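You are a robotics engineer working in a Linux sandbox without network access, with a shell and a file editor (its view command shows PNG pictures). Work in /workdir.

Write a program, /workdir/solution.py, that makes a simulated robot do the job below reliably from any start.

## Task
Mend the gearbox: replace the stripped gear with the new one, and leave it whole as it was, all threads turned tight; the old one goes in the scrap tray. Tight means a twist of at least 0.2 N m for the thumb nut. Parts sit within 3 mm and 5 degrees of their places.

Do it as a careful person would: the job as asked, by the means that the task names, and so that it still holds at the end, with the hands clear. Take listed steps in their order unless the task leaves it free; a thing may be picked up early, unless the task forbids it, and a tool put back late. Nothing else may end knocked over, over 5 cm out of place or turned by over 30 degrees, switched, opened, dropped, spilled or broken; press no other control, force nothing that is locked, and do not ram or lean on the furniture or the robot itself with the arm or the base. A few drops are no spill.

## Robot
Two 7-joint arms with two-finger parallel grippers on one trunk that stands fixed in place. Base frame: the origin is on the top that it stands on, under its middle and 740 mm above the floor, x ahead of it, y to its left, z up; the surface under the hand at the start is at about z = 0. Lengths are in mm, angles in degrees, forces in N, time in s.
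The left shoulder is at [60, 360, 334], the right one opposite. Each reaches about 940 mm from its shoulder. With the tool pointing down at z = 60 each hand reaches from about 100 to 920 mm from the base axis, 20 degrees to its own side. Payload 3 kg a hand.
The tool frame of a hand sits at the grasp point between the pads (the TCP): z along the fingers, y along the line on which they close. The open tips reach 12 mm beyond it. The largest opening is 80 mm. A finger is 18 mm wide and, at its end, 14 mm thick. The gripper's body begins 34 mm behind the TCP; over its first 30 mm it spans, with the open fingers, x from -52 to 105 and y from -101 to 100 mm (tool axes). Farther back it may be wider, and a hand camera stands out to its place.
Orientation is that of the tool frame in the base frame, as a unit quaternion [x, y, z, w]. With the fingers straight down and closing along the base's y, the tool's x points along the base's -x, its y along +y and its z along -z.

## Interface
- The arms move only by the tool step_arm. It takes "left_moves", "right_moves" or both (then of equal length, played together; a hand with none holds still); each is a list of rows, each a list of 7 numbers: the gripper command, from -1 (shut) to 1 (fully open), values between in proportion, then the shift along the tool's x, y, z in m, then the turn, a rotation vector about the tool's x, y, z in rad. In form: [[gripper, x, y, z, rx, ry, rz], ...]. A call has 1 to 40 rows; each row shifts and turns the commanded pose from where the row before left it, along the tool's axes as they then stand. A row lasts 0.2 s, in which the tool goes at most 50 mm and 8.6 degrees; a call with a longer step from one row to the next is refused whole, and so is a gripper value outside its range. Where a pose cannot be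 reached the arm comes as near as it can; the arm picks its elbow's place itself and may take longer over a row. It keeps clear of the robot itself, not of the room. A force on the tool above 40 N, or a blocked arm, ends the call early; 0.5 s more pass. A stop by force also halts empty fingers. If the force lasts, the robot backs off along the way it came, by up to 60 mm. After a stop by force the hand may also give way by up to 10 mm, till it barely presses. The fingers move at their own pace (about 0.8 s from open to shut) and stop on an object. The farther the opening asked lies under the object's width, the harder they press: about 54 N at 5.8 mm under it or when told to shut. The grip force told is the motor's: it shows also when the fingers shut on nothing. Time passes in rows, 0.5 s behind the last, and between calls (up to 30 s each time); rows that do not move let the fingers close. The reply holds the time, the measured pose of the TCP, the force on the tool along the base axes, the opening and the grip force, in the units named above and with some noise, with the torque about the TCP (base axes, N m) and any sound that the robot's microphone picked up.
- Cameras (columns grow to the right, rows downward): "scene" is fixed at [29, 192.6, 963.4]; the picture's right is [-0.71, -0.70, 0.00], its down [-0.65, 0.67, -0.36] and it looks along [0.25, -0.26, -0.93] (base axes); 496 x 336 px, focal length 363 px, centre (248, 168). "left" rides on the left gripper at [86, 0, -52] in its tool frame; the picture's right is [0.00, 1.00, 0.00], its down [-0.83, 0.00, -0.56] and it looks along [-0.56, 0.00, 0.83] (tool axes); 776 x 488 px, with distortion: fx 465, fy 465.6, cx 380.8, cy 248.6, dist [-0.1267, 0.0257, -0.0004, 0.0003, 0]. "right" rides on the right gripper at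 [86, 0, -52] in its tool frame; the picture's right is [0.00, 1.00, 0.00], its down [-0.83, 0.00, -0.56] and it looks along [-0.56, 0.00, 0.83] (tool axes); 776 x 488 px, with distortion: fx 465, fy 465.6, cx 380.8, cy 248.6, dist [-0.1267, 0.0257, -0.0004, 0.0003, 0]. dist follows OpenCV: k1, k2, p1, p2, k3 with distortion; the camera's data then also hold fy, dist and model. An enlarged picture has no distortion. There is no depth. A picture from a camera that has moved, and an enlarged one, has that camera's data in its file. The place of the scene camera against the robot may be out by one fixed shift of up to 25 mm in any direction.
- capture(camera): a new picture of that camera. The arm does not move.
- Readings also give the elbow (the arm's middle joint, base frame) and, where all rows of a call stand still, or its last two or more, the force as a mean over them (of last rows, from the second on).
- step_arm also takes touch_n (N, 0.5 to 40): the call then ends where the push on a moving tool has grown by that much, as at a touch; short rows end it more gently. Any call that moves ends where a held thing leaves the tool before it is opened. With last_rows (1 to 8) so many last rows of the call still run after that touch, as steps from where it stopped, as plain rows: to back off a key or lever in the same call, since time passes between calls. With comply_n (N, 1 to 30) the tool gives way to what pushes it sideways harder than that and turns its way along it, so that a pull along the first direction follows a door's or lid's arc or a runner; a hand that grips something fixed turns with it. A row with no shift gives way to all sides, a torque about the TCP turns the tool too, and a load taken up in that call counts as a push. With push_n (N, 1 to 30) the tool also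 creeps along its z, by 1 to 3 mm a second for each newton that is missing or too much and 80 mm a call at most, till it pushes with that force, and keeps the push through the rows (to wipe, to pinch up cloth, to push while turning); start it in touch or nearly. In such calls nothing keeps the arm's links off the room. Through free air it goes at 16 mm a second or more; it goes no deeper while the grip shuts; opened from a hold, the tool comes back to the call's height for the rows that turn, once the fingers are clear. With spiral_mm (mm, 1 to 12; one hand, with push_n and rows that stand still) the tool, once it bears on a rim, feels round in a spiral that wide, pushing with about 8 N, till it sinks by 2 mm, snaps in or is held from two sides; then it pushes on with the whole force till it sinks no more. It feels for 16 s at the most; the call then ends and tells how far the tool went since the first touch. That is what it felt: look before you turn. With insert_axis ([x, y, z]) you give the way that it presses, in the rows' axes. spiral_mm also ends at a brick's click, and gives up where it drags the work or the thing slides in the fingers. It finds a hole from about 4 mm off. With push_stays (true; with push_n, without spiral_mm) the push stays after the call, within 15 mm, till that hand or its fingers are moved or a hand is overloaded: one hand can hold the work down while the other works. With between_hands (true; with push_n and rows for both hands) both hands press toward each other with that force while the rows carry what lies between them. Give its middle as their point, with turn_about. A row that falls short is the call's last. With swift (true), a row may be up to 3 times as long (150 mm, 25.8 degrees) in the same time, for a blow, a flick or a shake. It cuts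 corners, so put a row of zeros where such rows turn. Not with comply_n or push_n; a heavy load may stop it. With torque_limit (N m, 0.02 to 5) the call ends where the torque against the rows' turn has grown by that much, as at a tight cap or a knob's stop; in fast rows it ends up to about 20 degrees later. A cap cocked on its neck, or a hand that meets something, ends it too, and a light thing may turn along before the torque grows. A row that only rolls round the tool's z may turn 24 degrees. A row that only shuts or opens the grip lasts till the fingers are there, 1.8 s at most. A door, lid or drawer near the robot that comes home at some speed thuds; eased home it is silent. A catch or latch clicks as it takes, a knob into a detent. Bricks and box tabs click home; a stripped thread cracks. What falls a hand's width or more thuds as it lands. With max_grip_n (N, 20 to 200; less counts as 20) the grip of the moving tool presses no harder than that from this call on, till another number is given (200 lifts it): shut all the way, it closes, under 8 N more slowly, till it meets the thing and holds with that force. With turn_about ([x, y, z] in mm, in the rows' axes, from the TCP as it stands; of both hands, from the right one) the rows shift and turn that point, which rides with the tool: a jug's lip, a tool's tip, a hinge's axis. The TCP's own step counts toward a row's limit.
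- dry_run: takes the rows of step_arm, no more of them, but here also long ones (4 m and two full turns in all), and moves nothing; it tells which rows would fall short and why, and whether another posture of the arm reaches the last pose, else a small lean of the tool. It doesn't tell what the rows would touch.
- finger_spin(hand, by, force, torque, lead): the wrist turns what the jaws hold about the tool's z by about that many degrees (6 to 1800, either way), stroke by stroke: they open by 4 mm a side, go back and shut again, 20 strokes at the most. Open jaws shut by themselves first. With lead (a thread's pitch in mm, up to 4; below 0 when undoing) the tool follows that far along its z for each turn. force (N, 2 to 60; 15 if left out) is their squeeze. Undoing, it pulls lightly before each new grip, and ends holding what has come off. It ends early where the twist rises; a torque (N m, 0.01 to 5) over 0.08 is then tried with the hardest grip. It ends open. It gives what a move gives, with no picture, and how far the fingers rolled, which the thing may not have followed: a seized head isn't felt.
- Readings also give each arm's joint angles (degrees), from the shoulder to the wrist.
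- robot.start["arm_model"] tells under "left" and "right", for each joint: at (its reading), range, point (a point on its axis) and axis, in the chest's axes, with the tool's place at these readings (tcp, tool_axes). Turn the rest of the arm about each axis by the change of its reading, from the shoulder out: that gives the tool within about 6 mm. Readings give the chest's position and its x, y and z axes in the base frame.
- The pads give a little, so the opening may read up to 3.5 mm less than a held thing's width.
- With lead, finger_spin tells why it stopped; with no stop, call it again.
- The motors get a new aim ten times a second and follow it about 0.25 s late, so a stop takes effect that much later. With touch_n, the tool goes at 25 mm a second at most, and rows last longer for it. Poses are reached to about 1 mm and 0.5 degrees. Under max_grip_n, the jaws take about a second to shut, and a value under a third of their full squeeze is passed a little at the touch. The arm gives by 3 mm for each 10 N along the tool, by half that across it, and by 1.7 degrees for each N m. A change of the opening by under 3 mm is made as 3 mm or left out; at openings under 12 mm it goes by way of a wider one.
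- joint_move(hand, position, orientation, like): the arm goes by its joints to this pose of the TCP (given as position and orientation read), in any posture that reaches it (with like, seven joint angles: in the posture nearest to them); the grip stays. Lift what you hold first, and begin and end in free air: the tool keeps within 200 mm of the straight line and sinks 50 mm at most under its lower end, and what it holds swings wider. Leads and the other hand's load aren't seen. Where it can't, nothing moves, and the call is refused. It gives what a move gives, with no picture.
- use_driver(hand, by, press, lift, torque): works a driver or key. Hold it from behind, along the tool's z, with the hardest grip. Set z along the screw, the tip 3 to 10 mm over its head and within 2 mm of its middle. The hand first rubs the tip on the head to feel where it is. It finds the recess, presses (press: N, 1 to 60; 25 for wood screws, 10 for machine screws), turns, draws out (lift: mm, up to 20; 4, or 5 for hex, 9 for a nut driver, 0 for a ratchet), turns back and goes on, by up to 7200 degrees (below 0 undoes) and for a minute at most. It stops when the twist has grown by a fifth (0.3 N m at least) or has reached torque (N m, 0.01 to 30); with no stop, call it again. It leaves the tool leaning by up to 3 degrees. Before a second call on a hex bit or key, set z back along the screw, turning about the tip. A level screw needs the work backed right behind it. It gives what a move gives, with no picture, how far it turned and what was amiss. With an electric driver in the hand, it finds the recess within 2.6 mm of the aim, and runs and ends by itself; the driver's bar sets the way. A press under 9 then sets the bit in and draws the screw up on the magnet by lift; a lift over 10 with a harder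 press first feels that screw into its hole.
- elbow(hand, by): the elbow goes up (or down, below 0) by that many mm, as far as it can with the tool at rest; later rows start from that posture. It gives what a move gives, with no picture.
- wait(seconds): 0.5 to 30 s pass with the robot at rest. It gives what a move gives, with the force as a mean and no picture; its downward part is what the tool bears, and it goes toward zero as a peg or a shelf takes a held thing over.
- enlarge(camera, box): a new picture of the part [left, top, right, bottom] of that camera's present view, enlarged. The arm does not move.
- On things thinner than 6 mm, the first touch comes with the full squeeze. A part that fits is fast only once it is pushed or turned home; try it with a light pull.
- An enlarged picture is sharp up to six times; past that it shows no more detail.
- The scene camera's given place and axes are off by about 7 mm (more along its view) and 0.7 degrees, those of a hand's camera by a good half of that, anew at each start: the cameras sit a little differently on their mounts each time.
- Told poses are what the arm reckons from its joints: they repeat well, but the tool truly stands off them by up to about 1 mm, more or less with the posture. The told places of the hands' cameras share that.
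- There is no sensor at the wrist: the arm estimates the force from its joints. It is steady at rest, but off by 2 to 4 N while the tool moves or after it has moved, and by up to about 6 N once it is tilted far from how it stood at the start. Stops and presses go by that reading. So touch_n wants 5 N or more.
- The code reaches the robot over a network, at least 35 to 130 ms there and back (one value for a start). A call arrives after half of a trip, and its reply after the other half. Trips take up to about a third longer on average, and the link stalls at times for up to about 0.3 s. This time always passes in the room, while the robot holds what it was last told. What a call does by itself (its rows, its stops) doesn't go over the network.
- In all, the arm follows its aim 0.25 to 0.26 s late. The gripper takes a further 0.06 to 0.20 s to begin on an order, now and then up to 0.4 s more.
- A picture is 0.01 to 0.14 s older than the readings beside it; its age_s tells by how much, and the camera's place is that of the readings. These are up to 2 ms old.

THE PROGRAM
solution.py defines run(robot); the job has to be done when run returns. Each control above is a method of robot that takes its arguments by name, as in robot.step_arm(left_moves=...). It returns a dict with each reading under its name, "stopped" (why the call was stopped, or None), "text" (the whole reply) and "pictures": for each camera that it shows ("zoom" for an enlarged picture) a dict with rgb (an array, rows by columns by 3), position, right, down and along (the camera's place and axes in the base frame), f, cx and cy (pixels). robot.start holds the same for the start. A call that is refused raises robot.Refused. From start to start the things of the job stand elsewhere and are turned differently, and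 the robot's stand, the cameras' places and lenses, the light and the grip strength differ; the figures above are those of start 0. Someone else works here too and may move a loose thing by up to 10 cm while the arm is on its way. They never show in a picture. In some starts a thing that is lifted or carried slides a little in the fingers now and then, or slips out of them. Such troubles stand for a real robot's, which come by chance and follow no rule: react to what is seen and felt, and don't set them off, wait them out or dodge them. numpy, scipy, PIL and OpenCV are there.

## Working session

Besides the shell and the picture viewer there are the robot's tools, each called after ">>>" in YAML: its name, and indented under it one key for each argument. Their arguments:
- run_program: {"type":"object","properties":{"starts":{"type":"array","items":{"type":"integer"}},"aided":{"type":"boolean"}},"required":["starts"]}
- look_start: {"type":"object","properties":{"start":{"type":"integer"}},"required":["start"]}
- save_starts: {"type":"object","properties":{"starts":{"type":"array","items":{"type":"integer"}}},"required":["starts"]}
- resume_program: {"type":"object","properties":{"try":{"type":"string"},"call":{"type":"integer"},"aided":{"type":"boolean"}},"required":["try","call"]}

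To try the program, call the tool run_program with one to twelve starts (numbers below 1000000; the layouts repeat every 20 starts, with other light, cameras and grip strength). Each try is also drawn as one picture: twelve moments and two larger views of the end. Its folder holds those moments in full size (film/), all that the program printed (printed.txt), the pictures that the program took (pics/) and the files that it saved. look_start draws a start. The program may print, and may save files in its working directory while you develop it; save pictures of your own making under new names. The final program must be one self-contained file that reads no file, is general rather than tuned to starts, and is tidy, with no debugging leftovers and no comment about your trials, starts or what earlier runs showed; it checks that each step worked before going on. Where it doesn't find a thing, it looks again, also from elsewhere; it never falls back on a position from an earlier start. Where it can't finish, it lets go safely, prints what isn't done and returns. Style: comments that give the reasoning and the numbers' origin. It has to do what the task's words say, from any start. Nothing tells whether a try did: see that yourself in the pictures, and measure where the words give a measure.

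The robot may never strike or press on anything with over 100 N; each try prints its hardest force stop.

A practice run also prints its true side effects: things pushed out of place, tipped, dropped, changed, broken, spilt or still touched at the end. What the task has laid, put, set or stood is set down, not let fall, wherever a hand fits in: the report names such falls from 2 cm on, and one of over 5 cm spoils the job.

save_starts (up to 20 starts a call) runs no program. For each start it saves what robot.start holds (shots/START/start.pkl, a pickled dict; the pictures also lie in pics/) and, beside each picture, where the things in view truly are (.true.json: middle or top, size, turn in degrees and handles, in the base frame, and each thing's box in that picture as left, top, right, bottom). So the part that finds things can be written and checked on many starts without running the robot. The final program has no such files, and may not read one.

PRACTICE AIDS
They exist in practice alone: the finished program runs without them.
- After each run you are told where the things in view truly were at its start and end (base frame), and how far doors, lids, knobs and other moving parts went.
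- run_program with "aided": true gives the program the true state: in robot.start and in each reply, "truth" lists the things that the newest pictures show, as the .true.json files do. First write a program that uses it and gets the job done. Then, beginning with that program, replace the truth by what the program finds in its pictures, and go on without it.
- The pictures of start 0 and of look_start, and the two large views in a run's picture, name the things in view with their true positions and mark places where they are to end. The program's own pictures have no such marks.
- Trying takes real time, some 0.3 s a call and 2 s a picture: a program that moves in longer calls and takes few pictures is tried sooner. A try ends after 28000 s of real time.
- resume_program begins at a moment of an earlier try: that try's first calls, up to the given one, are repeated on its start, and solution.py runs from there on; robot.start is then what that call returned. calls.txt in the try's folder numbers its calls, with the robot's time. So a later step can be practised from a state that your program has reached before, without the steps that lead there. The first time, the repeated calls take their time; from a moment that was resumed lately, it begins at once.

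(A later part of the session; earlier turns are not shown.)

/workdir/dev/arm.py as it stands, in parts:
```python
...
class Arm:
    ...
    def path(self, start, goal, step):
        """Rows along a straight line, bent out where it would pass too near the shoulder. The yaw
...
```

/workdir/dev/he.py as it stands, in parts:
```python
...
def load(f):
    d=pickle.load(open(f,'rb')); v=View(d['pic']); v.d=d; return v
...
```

```bash
cd /workdir && cat dev/arm.py && cat dev/he.py && cat dev/e2.py && cat dev/m.py
```

```text
# ---------------------------------------------------------------- the arms

class Trouble(Exception):
    """A step went wrong in a way that looking again and repeating it may mend."""


FLIP = np.diag([-1.0, 1, -1, 1])  # a hand's pose here is its tool frame with z up: level when pointing down


def lean(pose):
    """Split a pose's rotation into the least turn that tips the vertical onto its z, and a yaw before it."""
    swing = unit(np.cross([0, 0, 1], pose[:3, 2])) * tilt(pose)
    return swing, heading(frame(turn=-swing) @ pose)


def leaning(position, swing, yaw):
    return frame(position, swing) @ level(0, 0, 0, yaw)


class Arm:
    def __init__(self, robot, side):
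        self.robot, self.side = robot, side
        self.sign = 1 if side == 'left' else -1
        self.shoulder = np.array([60.0, 360.0 * self.sign])
        self.read(robot.start)
        self.opening = self.width
        self.mount = inverse(self.pose) @ View(robot.start['pictures'][side]).told
        self.calibrated = False

    def read(self, reply):
        tool = np.eye(4)
        tool[:3, :3] = Rotation.from_quat(reply[self.side + '_orientation']).as_matrix()
        tool[:3, 3] = reply[self.side + '_position']
        self.pose, self.width = tool @ FLIP, reply[self.side + '_width']
        self.force = np.array(reply[self.side + '_ft_force'])
        self.elbow, self.joints = np.array(reply[self.side + '_elbow']), np.array(reply[self.side + '_joint angles'])

    def distance(self, point):
        return np.linalg.norm(np.asarray(point)[..., :2] - self.shoulder, axis=-1)

    def easy_yaw(self, point):
        """The yaw at which the last joint stands in the middle of its range (-209 to 119 degrees)."""
        d = np.asarray(point)[..., :2] - self.shoulder
        return np.degrees(np.arctan2(d[..., 1], d[..., 0])) - 45 * self.sign

    def row(self, shift=(0, 0, 0), turn=(0, 0, 0)):
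        flip = np.diag(FLIP)[:3]
        return [min(self.opening / 40 - 1, 1.0), *(flip * shift / 1000).tolist(), *np.radians(flip * turn).tolist()]

    def play(self, rows, **options):
        """Run rows; returns why they were stopped, or None."""
        for first in range(0, len(rows), 40):
            reply = self.robot.step_arm(**{self.side + '_moves': rows[first:first + 40]}, **options)
            self.read(reply)
            if reply['stopped']:
                return reply['stopped']

    def path(self, start, goal, step):
        """Rows along a straight line, bent out where it would pass too near the shoulder. The yaw
        takes the way that keeps the last joint off its stops."""
        ends = []
        for pose in (start, goal):
            swing, yaw = lean(pose)
            easy = self.easy_yaw(pose[:3, 3])
            ends.append(np.r_[pose[:3, 3], swing, easy + wrap(yaw - easy)])
        change = ends[1] - ends[0]
        nearest = min(self.distance(ends[0]), self.distance(ends[1]), 360)
        ways = ends[0] + np.linspace(0, 1, 200)[:, None] * change
        outward = unit(ways[:, :2] - self.shoulder)
        ways[:, :2] = self.shoulder + outward * np.maximum(self.distance(ways), nearest)[:, None]
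        d = np.diff(ways, axis=0)  # a row turns by 8.6 degrees at most
        turn = np.hypot(np.linalg.norm(d[:, 3:6], axis=1), d[:, 6]) * 1.05
        cost = np.r_[0, np.cumsum(np.maximum(np.linalg.norm(d[:, :3], axis=1) / step, turn / 8.2) + 1e-6)]
        rows = []
        for share in np.linspace(0, cost[-1], 2 + int(cost[-1]))[1:]:
            way = [np.interp(share, cost, column) for column in ways.T]
            pose = leaning(way[:3], way[3:6], way[6])
            rows.append(self.row(*np.split(numbers(inverse(start) @ pose), 2)))
            start = pose
        return rows

    def move(self, *goals, step=40.0, settle=0, **options):
        """Through the goals, reckoned from the measured pose, so each move makes up for the last one's error."""
        rows = [row for a, b in zip((self.pose, *goals), goals) for row in self.path(a, b, step)]
        return self.play(rows + [self.row()] * settle, **options)

    def grip(self, opening, **options):
        self.opening = opening
        return self.play([self.row()], **options)

    def look(self):
        view = View(self.robot.capture(camera=self.side)['pictures'][self.side])
        view.hand, view.pose = self.pose, self.pose @ self.mount
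        return view
from core import *
import pickle,itertools
from scipy.optimize import least_squares
np.set_printoptions(suppress=True,precision=2,linewidth=200)
def load(f):
    d=pickle.load(open(f,'rb')); v=View(d['pic']); v.d=d; return v
def draw(v,placed,scale=1,col=(0,255,0)):
    im=cv2.resize(v.rgb[:,:,::-1].copy(),None,fx=scale,fy=scale,interpolation=cv2.INTER_CUBIC)
    for (s,f),rows in zip(placed,visible_edges(v,placed)):
        uv,n=project_edges(v,rows,f)
        for p in (uv+.5)*scale-.5: cv2.circle(im,tuple(np.rint(p*8).astype(int)),8,col,-1,cv2.LINE_AA,3)
    return im
def tool(v):
    h=v.d['hand']; r=v.d['read']; T=np.eye(4); T[:3,:3]=Rotation.from_quat(r[h+'_orientation']).as_matrix(); T[:3,3]=r[h+'_position']; return T
def x6(f): return np.r_[f[:3,3],np.degrees(cv2.Rodrigues(f[:3,:3])[0].ravel())]
PH0=dict(red=0,double=0,blue=180/22,green=0)
def whole(G): return [(BASE,G)]+[(GEARS[k],G@level(SHAFT[k],0,SEAT[k],PH0[k])) for k in GEARS]+[(NUT,G@level(u,0,65,0)) for u in STUDS]+[(HANDLE,G@level(0,0,60,0))]
if __name__=='__main__':
  out={}
  for h in('right','left'):
    V=[load(f'/workdir/runs/009_start0/x_{h}{i}.pkl') for i in range(9)]; G=[]
    M=[x6(inverse(tool(v))@v.told) for v in V]; print('told mount',np.mean(M,0),np.std(M,0)); M0=frame(np.mean(M,0)[:3],np.mean(M,0)[3:])
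    for v in V:
        v.blind[355:]=True
        G0=inverse(v.pose)@level(291,16,0,-96.6); pl=whole(G0)
        rows=np.vstack([(r.reshape(-1,4,3)@(inverse(G0)@f)[:3,:3].T+np.r_[[(inverse(G0)@f)[:3,3]],np.zeros((3,3))]).reshape(-1,12) for r,(s,f) in zip(visible_edges(v,pl),pl)])[::4]
        c=list(itertools.product(np.arange(-9,9,.7),np.arange(-9,9,.7),np.arange(-6,6.1,3)))
        t=c[likeness(v,rows,[frame(t)@G0 for t in c],2).argmax()]; G1=frame(t)@G0
        x,s=fit([(v,lambda x:whole(G1@frame(x[:3],x[3:])))],np.zeros(6),[9]*6,(5,3,3,2,2,1.5))
        G.append(G1@frame(x[:3],x[3:])); v.s=s
    def res(p):
        X=frame(p[:3],p[3:6]); W=frame((p[6],p[7],p[8]),(p[10],p[11],0))@level(0,0,0,p[9])
        return np.array([x6(inverse(W)@v.told@X@g)*[1,1,1,2,2,2] for v,g in zip(V,G)])
    r=least_squares(lambda p:res(p).ravel(),np.r_[np.zeros(6),291,16,0,-97,0,0]); print(h,r.x); print(np.c_[res(r.x)/[1,1,1,2,2,2],[v.s[0][0][1] for v in V],[v.s[0][3][1] for v in V]])
    out[h]=M0@frame(r.x[:3],r.x[3:6]); print(x6(out[h]))
  pickle.dump(out,open('mount0.pkl','wb'))
import numpy as np; np.set_printoptions(suppress=True,linewidth=200)
import pickle
def snap(a,tag):
    r=a.robot.capture(camera=a.side); pic=r['pictures'][a.side]
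    pickle.dump(dict(pic=pic,side=a.side,pose=a.pose,width=a.width,truth=r.get('truth')),open(f'x_{tag}.pkl','wb'))
    cv2.imwrite(f'x_{tag}.png',pic['rgb'][:,:,::-1])
    return {t['name']:t for t in r['truth']}
def mv(a,*g,**k):
    s=a.move(*g,**k); e=numbers(inverse(g[-1])@a.pose)
    if s or np.abs(e).max()>6: print(a.side,np.round(numbers(g[-1])),(s or '')[:60],np.round(e),np.round(a.elbow),np.round(a.joints))
def gate(a): return level(350,220*a.sign,370,0)
def park(a):
    P=a.pose.copy(); P[2,3]=max(P[2,3],310 if P[0,3]>450 else 250)
    mv(a,P,gate(a),level(300,330*a.sign,620,0))
def run(robot):
    L,R=Arm(robot,'left'),Arm(robot,'right')
    park(R); P=L.pose.copy(); P[2,3]=max(P[2,3],310); mv(L,P)
    T={}
    mv(L,leaning((350,0,410),(0,30,0),0),settle=2); T.update(snap(L,'high'))
    mv(L,leaning((380,-240,270),(0,34,0),0),settle=2); T.update(snap(L,'mid'))
    if 'new gear' in T:
        c=T['new gear']['centre']
        mv(L,level(c[0],c[1],110,-60),settle=2); snap(L,'new')
    c=np.array(T['gearbox base']['centre']); c[2]=50
    mv(L,frame((0,0,80))@L.pose)
    for a in (L,R):
        away=np.r_[unit(c[:2]-a.shoulder),0]; side=np.cross([0,0,1],away); e=a.easy_yaw(c)
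        k=np.clip((520-a.distance(c))/10,-10,20)
        for i,(sw,dy) in enumerate([(side*k,-100),(side*k+away*12,-30),(side*k-away*12,40),(side*k,110)][::-a.sign]):
            P=leaning(c,sw,e+dy)@frame((0,0,130))
            if i==0: mv(a,*([gate(a)] if a is R else []),frame((0,0,60))@P)
            mv(a,P,settle=2); snap(a,f'{a.side}{i}')
        park(a)
import sys,cv2,numpy as np
d=sys.argv[1]; n=sys.argv[2].split(','); cols=int(sys.argv[3]) if len(sys.argv)>3 else 2; w=int(sys.argv[4]) if len(sys.argv)>4 else 776
h=int(w*488/776)
ims=[]
for k in n:
    im=cv2.imread(f'{d}/x_{k}.png') 
    if im is None: im=cv2.imread(f'{d}/{k}.png')
    s=min(w/im.shape[1],h/im.shape[0]); im=cv2.resize(im,None,fx=s,fy=s,interpolation=cv2.INTER_AREA)
    c=np.zeros((h,w,3),'uint8'); c[:im.shape[0],:im.shape[1]]=im[:h,:w]
    cv2.putText(c,k,(5,20),0,0.6,(0,255,255),2); ims.append(c)
while len(ims)%cols: ims.append(ims[0]*0)
cv2.imwrite('/workdir/dev/v.png',np.vstack([np.hstack(ims[i:i+cols]) for i in range(0,len(ims),cols)]))
```

```bash
cd /workdir && ls runs/019_start10 runs/017_start0 && python -c "
import pickle,json
d=pickle.load(open('runs/019_start10/x_high.pkl','rb'))
for t in d['truth']: print(t)
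print({k:(v if k!='rgb' else v.shape) for k,v in d['pic'].items()})
" && python dev/m.py runs/019_start10 high,mid,new,left0,left1,right2 2 776
```

```text
runs/017_start0:
calls.txt
film
film.png
pics
printed.txt
solution.py
x_high.pkl
x_high.png
x_left0.pkl
x_left0.png
x_left1.pkl
x_left1.png
x_left2.pkl
x_left2.png
x_left3.pkl
x_left3.png
x_mid.pkl
x_mid.png
x_new.pkl
x_new.png
x_right0.pkl
x_right0.png
x_right1.pkl
x_right1.png
x_right2.pkl
x_right2.png
x_right3.pkl
x_right3.png

runs/019_start10:
calls.txt
film
film.png
pics
printed.txt
solution.py
x_high.pkl
x_high.png
x_left0.pkl
x_left0.png
x_left1.pkl
x_left1.png
x_left2.pkl
x_left2.png
x_left3.pkl
x_left3.png
x_mid.pkl
x_mid.png
x_new.pkl
x_new.png
x_right0.pkl
x_right0.png
x_right1.pkl
x_right1.png
x_right2.pkl
x_right2.png
x_right3.pkl
x_right3.png
{'name': 'gearbox base', 'centre': [303.0, 50.0, 39.0], 'size': [236.0, 90.0, 77.0], 'yaw': -96.0, 'tilt': 0, 'foot_top_z': [0.0, 77.0]}
{'name': 'red gear', 'centre': [310.0, 112.0, 44.0], 'size': [34.0, 34.0, 30.0], 'yaw': -96.0, 'tilt': 0, 'foot_top_z': [29.0, 59.0]}
{'name': 'new gear', 'centre': [263.0, -149.0, 24.0], 'size': [54.0, 54.0, 30.0], 'yaw': -116.0, 'tilt': 0, 'foot_top_z': [9.0, 39.0]}
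{'name': 'blue gear', 'centre': [301.0, 33.0, 49.0], 'size': [59.0, 59.0, 20.0], 'yaw': -96.0, 'tilt': 0, 'foot_top_z': [39.0, 59.0]}
{'name': 'green gear', 'centre': [296.0, -12.0, 49.0], 'size': [39.0, 39.0, 20.0], 'yaw': -96.0, 'tilt': 0, 'foot_top_z': [39.0, 59.0]}
{'name': 'clear cover', 'centre': [303.0, 50.0, 70.0], 'size': [232.0, 30.0, 19.0], 'yaw': -96.0, 'tilt': 0, 'foot_top_z': [60.0, 79.0]}
{'name': 'thumb nut', 'centre': [314.0, 151.0, 72.0], 'size': [25.0, 24.0, 14.0], 'yaw': -96.0, 'tilt': 0, 'foot_top_z': [65.0, 79.0]}
{'name': 'thumb nut', 'centre': [292.0, -52.0, 72.0], 'size': [25.0, 24.0, 14.0], 'yaw': -96.0, 'tilt': 0, 'foot_top_z': [65.0, 79.0]}
{'name': 'stripped gear', 'centre': [308.0, 72.0, 44.0], 'size': [54.0, 48.0, 30.0], 'yaw': -96.0, 'tilt': 0, 'foot_top_z': [29.0, 59.0]}
{'name': 'scrap', 'top': [283.0, 355.0, 4.0], 'size': [124.0, 124.0], 'yaw': -98.0}
{'name': 'gearbox leaflet', 'centre': [579.0, 44.0, 133.0], 'size': [420.0, 193.0, 265.0], 'yaw': -88.0, 'tilt': 0, 'foot_top_z': [0.0, 265.0]}
{'name': 'gear board', 'centre': [286.0, -182.0, 12.0], 'size': [100.0, 110.0, 24.0], 'yaw': -116.0, 'tilt': 0, 'foot_top_z': [0.0, 24.0]}
{'position': array([302. ,   0.8, 496.7]), 'right': array([-0.0034,  1.    , -0.0023]), 'down': array([0.997 , 0.0037, 0.0775]), 'along': array([ 0.0775, -0.002 , -0.997 ]), 'f': 465.0, 'cx': 380.8, 'cy': 248.6, 'fy': 465.6, 'dist': array([-0.1267,  0.0257, -0.0004,  0.0003,  0.    ]), 'model': 'radial', 'age_s': 0.037, 'rgb': (488, 776, 3)}
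```

View /workdir/dev/v.png

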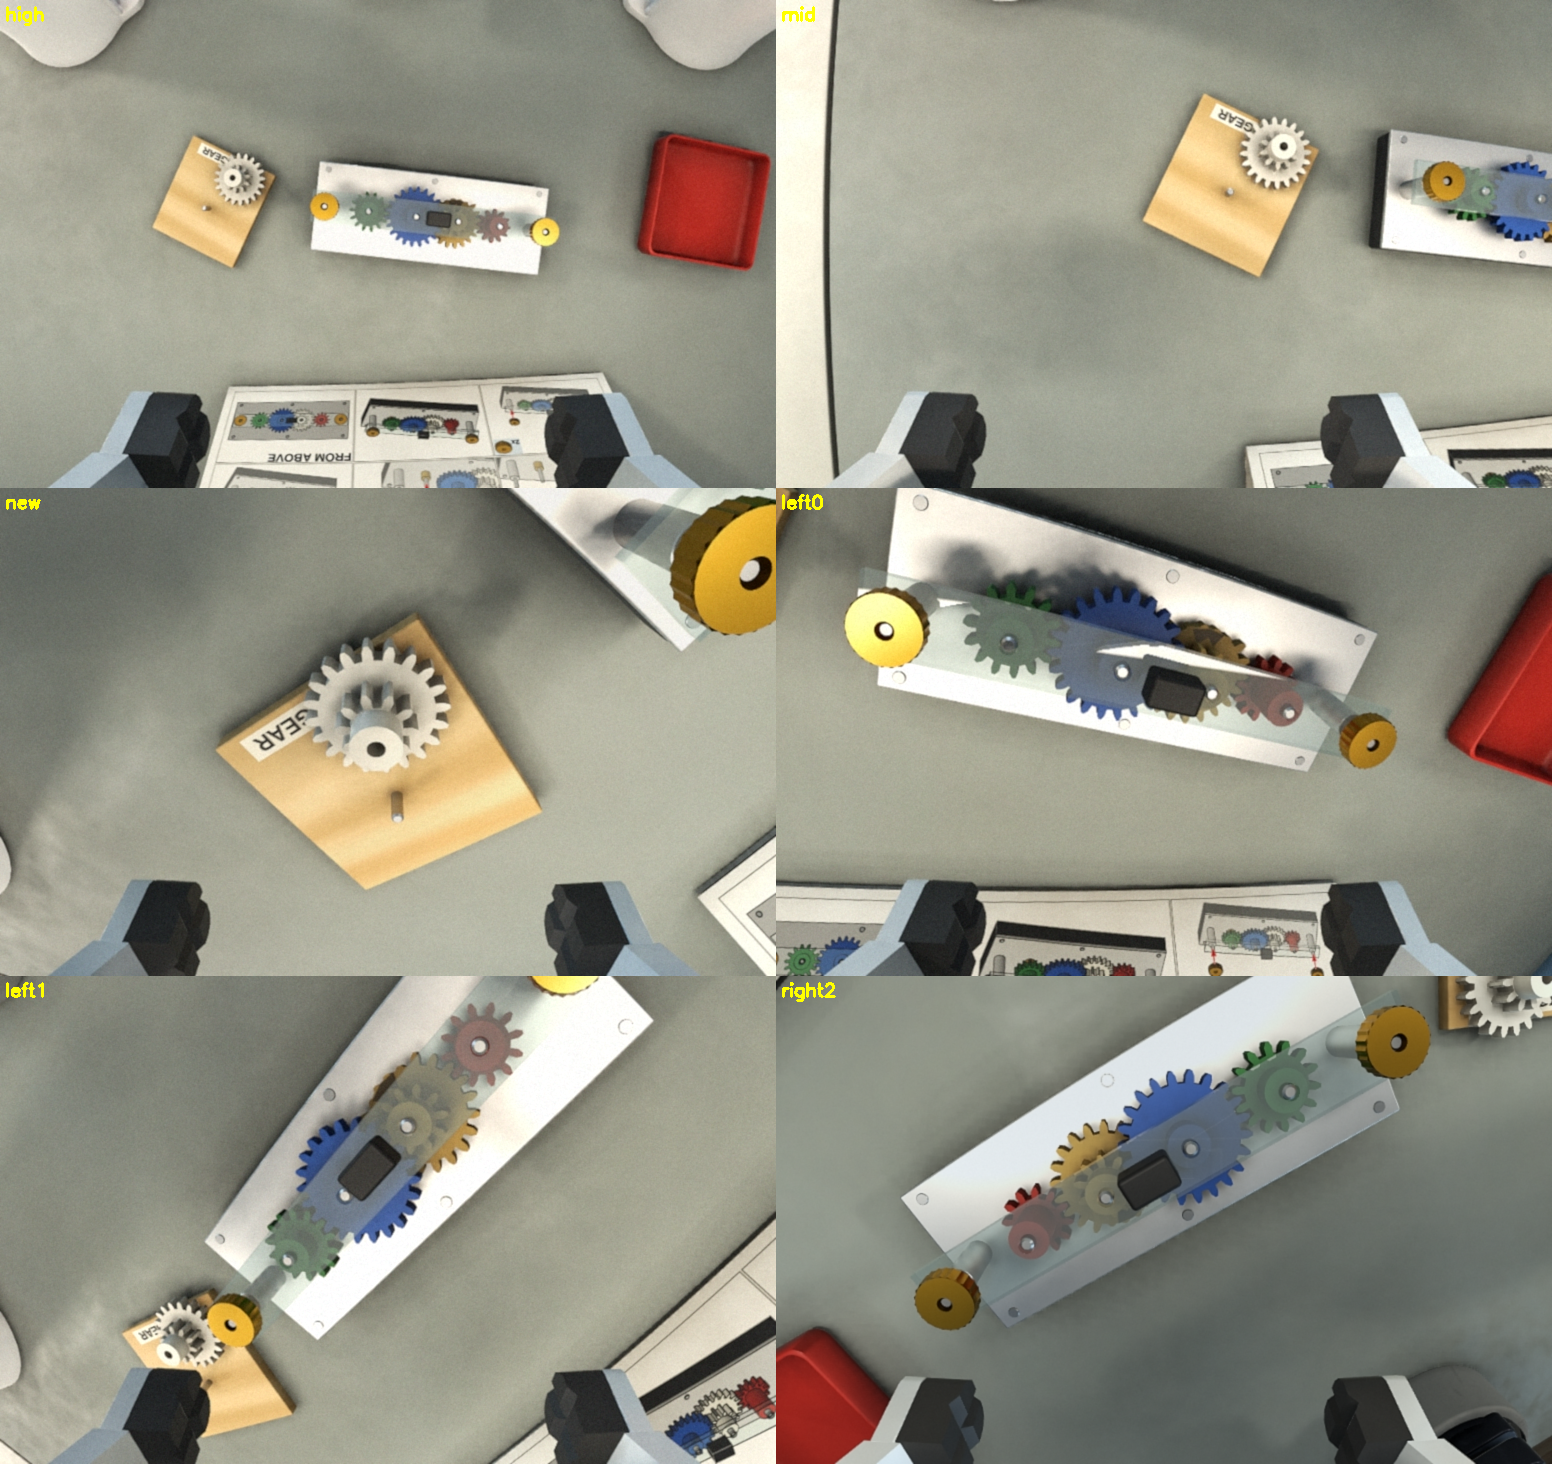

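```bash
cd /workdir && cat > dev/ds.py <<'E'
from he import *
import glob,os
DIRS={}
for r in('017','018','019'):
    for d in sorted(glob.glob(f'/workdir/runs/{r}_start*')): DIRS[int(d.split('start')[1])]=d
def get(s,tag):
    f=f'{DIRS[s]}/x_{tag}.pkl'
    if not os.path.exists(f): return None
    v=load(f); v.hand=v.d['pose']; v.T={t['name']:t for t in v.d['truth']}; v.blind[385:,:215]=True; v.blind[385:,540:]=True
    return v
def sheet(ims,cols,w,out='/workdir/dev/v.png'):
    ims=[cv2.resize(i,(w,int(w*i.shape[0]/i.shape[1])),interpolation=cv2.INTER_AREA) for i in ims]
    while len(ims)%cols: ims.append(ims[0]*0)
    cv2.imwrite(out,np.vstack([np.hstack(ims[i:i+cols]) for i in range(0,len(ims),cols)]))
def lab(im,t):
    im=np.ascontiguousarray(im); cv2.putText(im,str(t),(5,int(im.shape[1]/25)),0,im.shape[1]/800,(0,255,255),2); return im
E
cd dev && python -c "
from ds import *
sheet([lab(get(s,'high').rgb[:,:,::-1],s) for s in range(20)],4,480)
for s in range(20):
    T=get(s,'high').T; f=lambda k:(T[k].get('centre',T[k].get('top'))[:2],T[k]['yaw']) if k in T else None
    print(s,[f(k) for k in('gearbox base','gearbox leaflet','scrap','gear board','new gear')],T['new gear']['tilt'])
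"
```

```text
0 [([291.0, 16.0], -97.0), ([543.0, 17.0], -89.0), ([287.0, 300.0], -101.0), None, ([248.0, -216.0], 51.0)] 0
1 [([285.0, 112.0], -119.0), ([544.0, 120.0], -91.0), ([284.0, 372.0], -90.0), ([318.0, -80.0], -90.0), ([301.0, -129.0], 167.0)] 0
2 [([316.0, 56.0], -116.0), ([526.0, 41.0], -88.0), ([273.0, 289.0], -62.0), None, ([224.0, -170.0], -14.0)] 18
3 [([316.0, 31.0], -75.0), ([519.0, -40.0], -89.0), ([297.0, 280.0], -69.0), None, ([278.0, -172.0], -58.0)] 0
4 [([305.0, 7.0], -72.0), ([588.0, 23.0], -82.0), ([343.0, 295.0], -74.0), None, ([341.0, -213.0], 167.0)] 16
5 [([300.0, -17.0], -90.0), ([590.0, -7.0], -84.0), ([303.0, 205.0], -72.0), ([353.0, -316.0], -126.0), ([304.0, -328.0], -122.0)] 0
6 [([193.0, -118.0], -60.0), ([579.0, -122.0], -91.0), ([292.0, 165.0], -115.0), None, ([348.0, -356.0], 68.0)] 0
7 [([361.0, -71.0], -89.0), ([575.0, -79.0], -92.0), ([296.0, 192.0], -113.0), None, ([294.0, -332.0], 121.0)] 15
8 [([263.0, -23.0], -141.0), ([607.0, -15.0], -87.0), ([346.0, 279.0], -122.0), None, ([404.0, -227.0], -128.0)] 0
9 [([322.0, -80.0], -68.0), ([602.0, 4.0], -97.0), ([311.0, 172.0], 35.0), ([343.0, -319.0], -71.0), ([408.0, -317.0], 14.0)] 18
10 [([303.0, 50.0], -96.0), ([579.0, 44.0], -88.0), ([283.0, 355.0], -98.0), ([286.0, -182.0], -116.0), ([263.0, -149.0], -116.0)] 0
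11 [([244.0, 33.0], -107.0), ([585.0, 11.0], -84.0), ([291.0, 296.0], -101.0), None, ([370.0, -212.0], -46.0)] 15
12 [([259.0, -2.0], -168.0), ([603.0, 71.0], -95.0), ([298.0, 244.0], -152.0), ([394.0, -185.0], -127.0), ([434.0, -240.0], -8.0)] 16
13 [([410.0, 38.0], -99.0), ([610.0, -35.0], -85.0), ([291.0, 282.0], -114.0), None, ([306.0, -244.0], 21.0)] 0
14 [([275.0, -20.0], -116.0), ([601.0, -30.0], -95.0), ([349.0, 205.0], 19.0), None, ([347.0, -262.0], 40.0)] 0
15 [([284.0, -121.0], -47.0), ([609.0, -39.0], -86.0), ([369.0, 141.0], 130.0), None, ([359.0, -319.0], 137.0)] 0
16 [([227.0, 69.0], -39.0), ([537.0, 27.0], -84.0), ([322.0, 333.0], -82.0), None, ([328.0, -216.0], 34.0)] 17
17 [([388.0, -55.0], -89.0), ([583.0, -43.0], -88.0), ([296.0, 242.0], -80.0), None, ([276.0, -301.0], -124.0)] 15
18 [([303.0, 18.0], -122.0), ([525.0, 70.0], -90.0), ([274.0, 298.0], -160.0), None, ([252.0, -213.0], 24.0)] 0
19 [([332.0, -37.0], -86.0), ([534.0, -80.0], -97.0), ([242.0, 238.0], -112.0), None, ([295.0, -286.0], 36.0)] 0
```

View /workdir/dev/v.png

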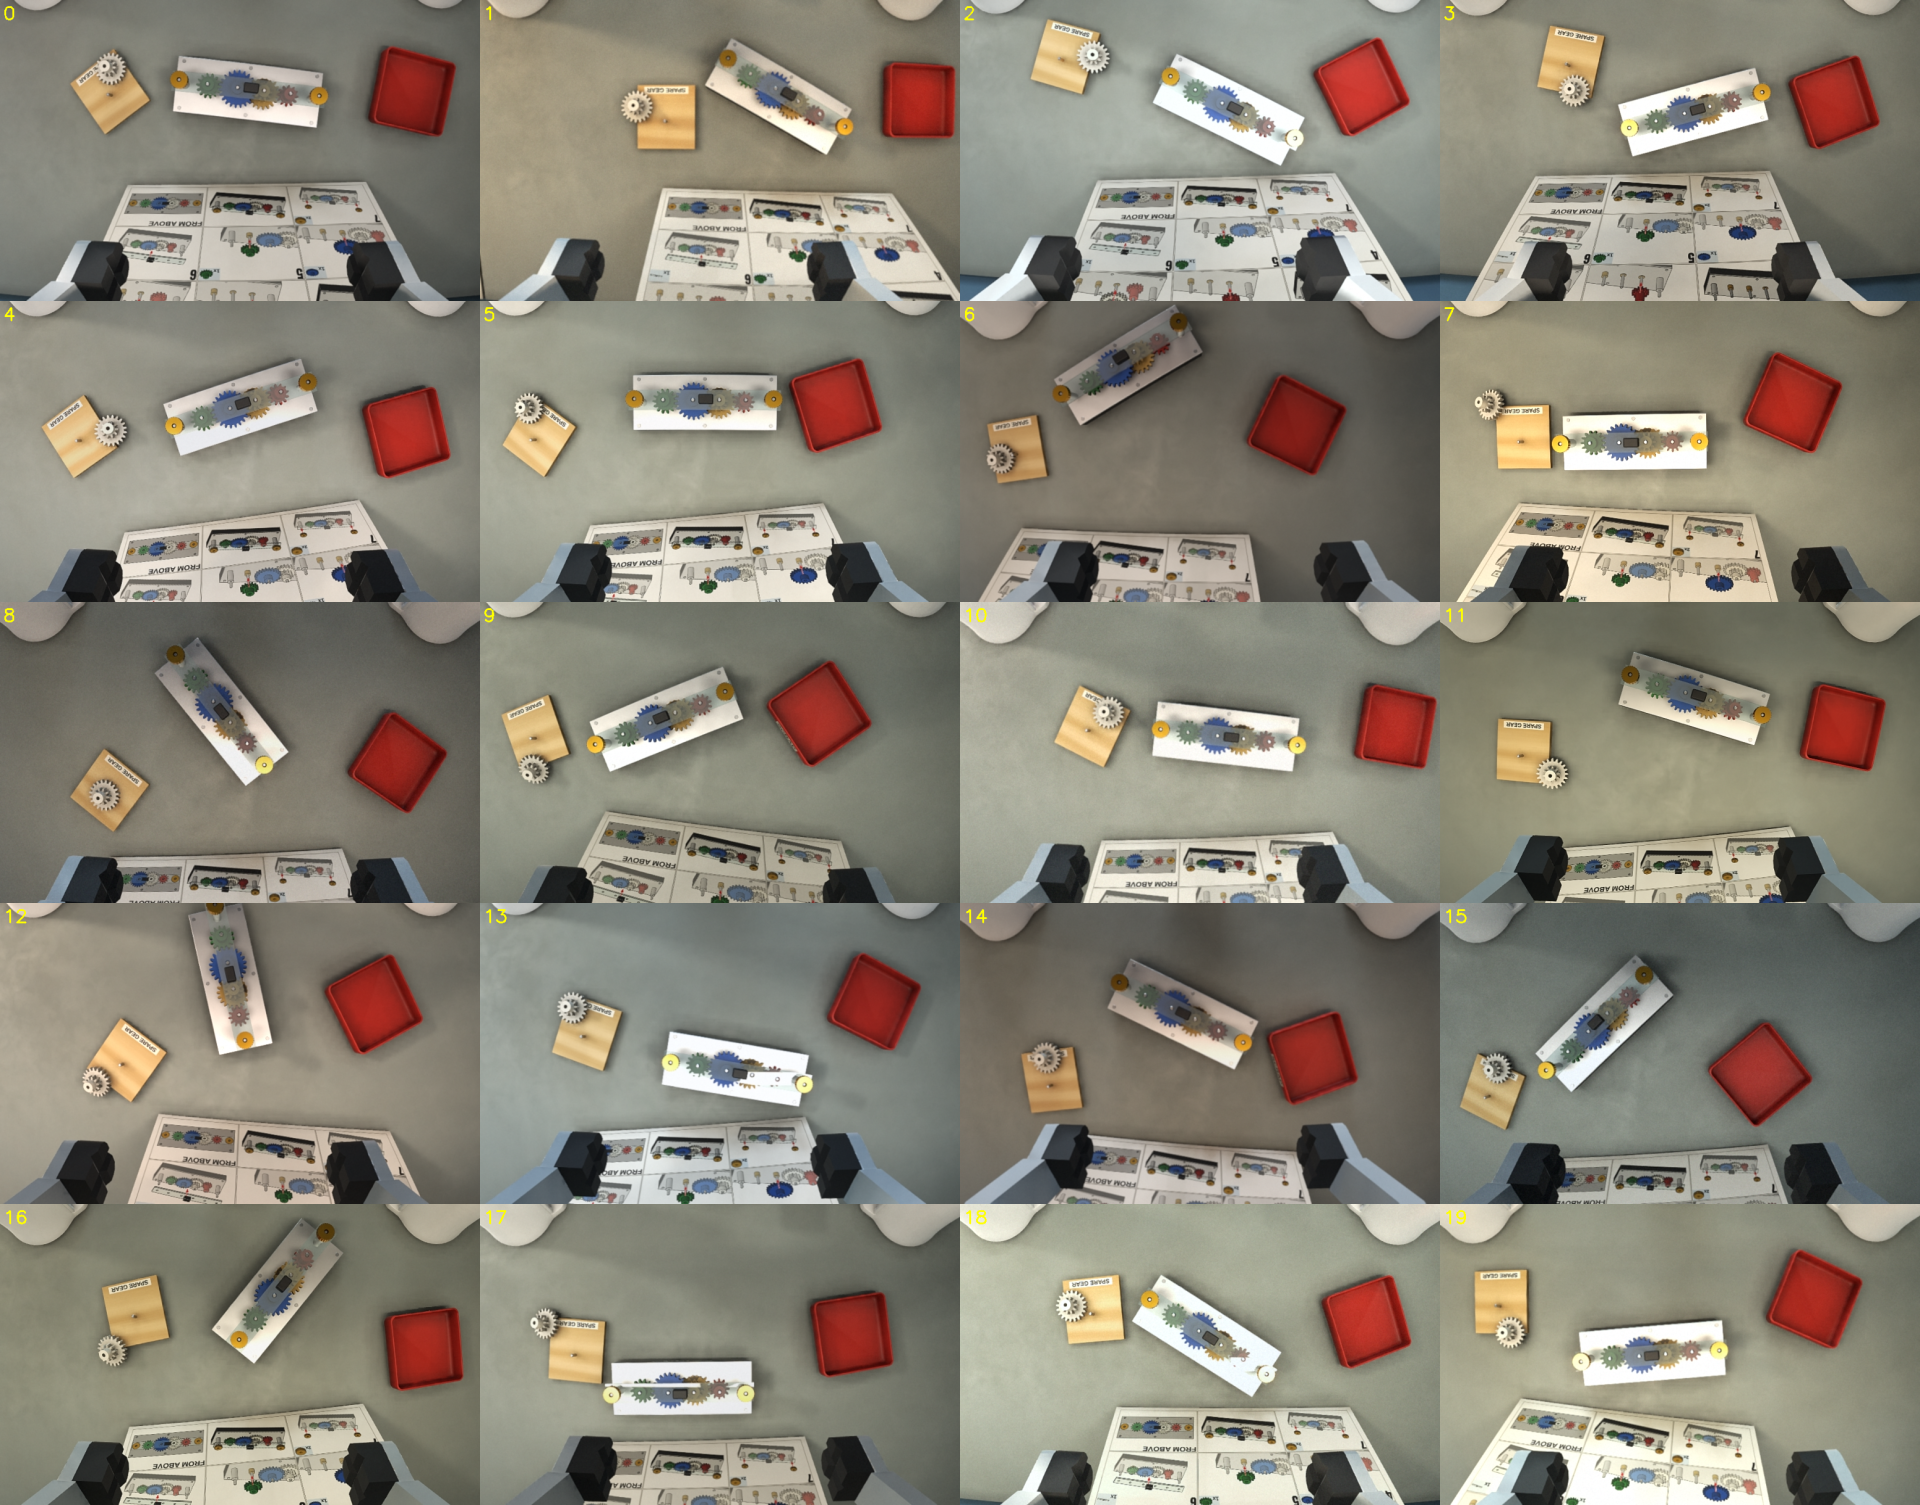

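```bash
cd /workdir && python dev/m.py runs/011_start0 blue_in,cov_t,cov_a,cov_b 2 776 && cp dev/v.png dev/v1.png && python dev/m.py runs/008_start0 nut_hand,nut_table,cov0,open0,old0,bare0 2 776
```

```text
(no output)
```

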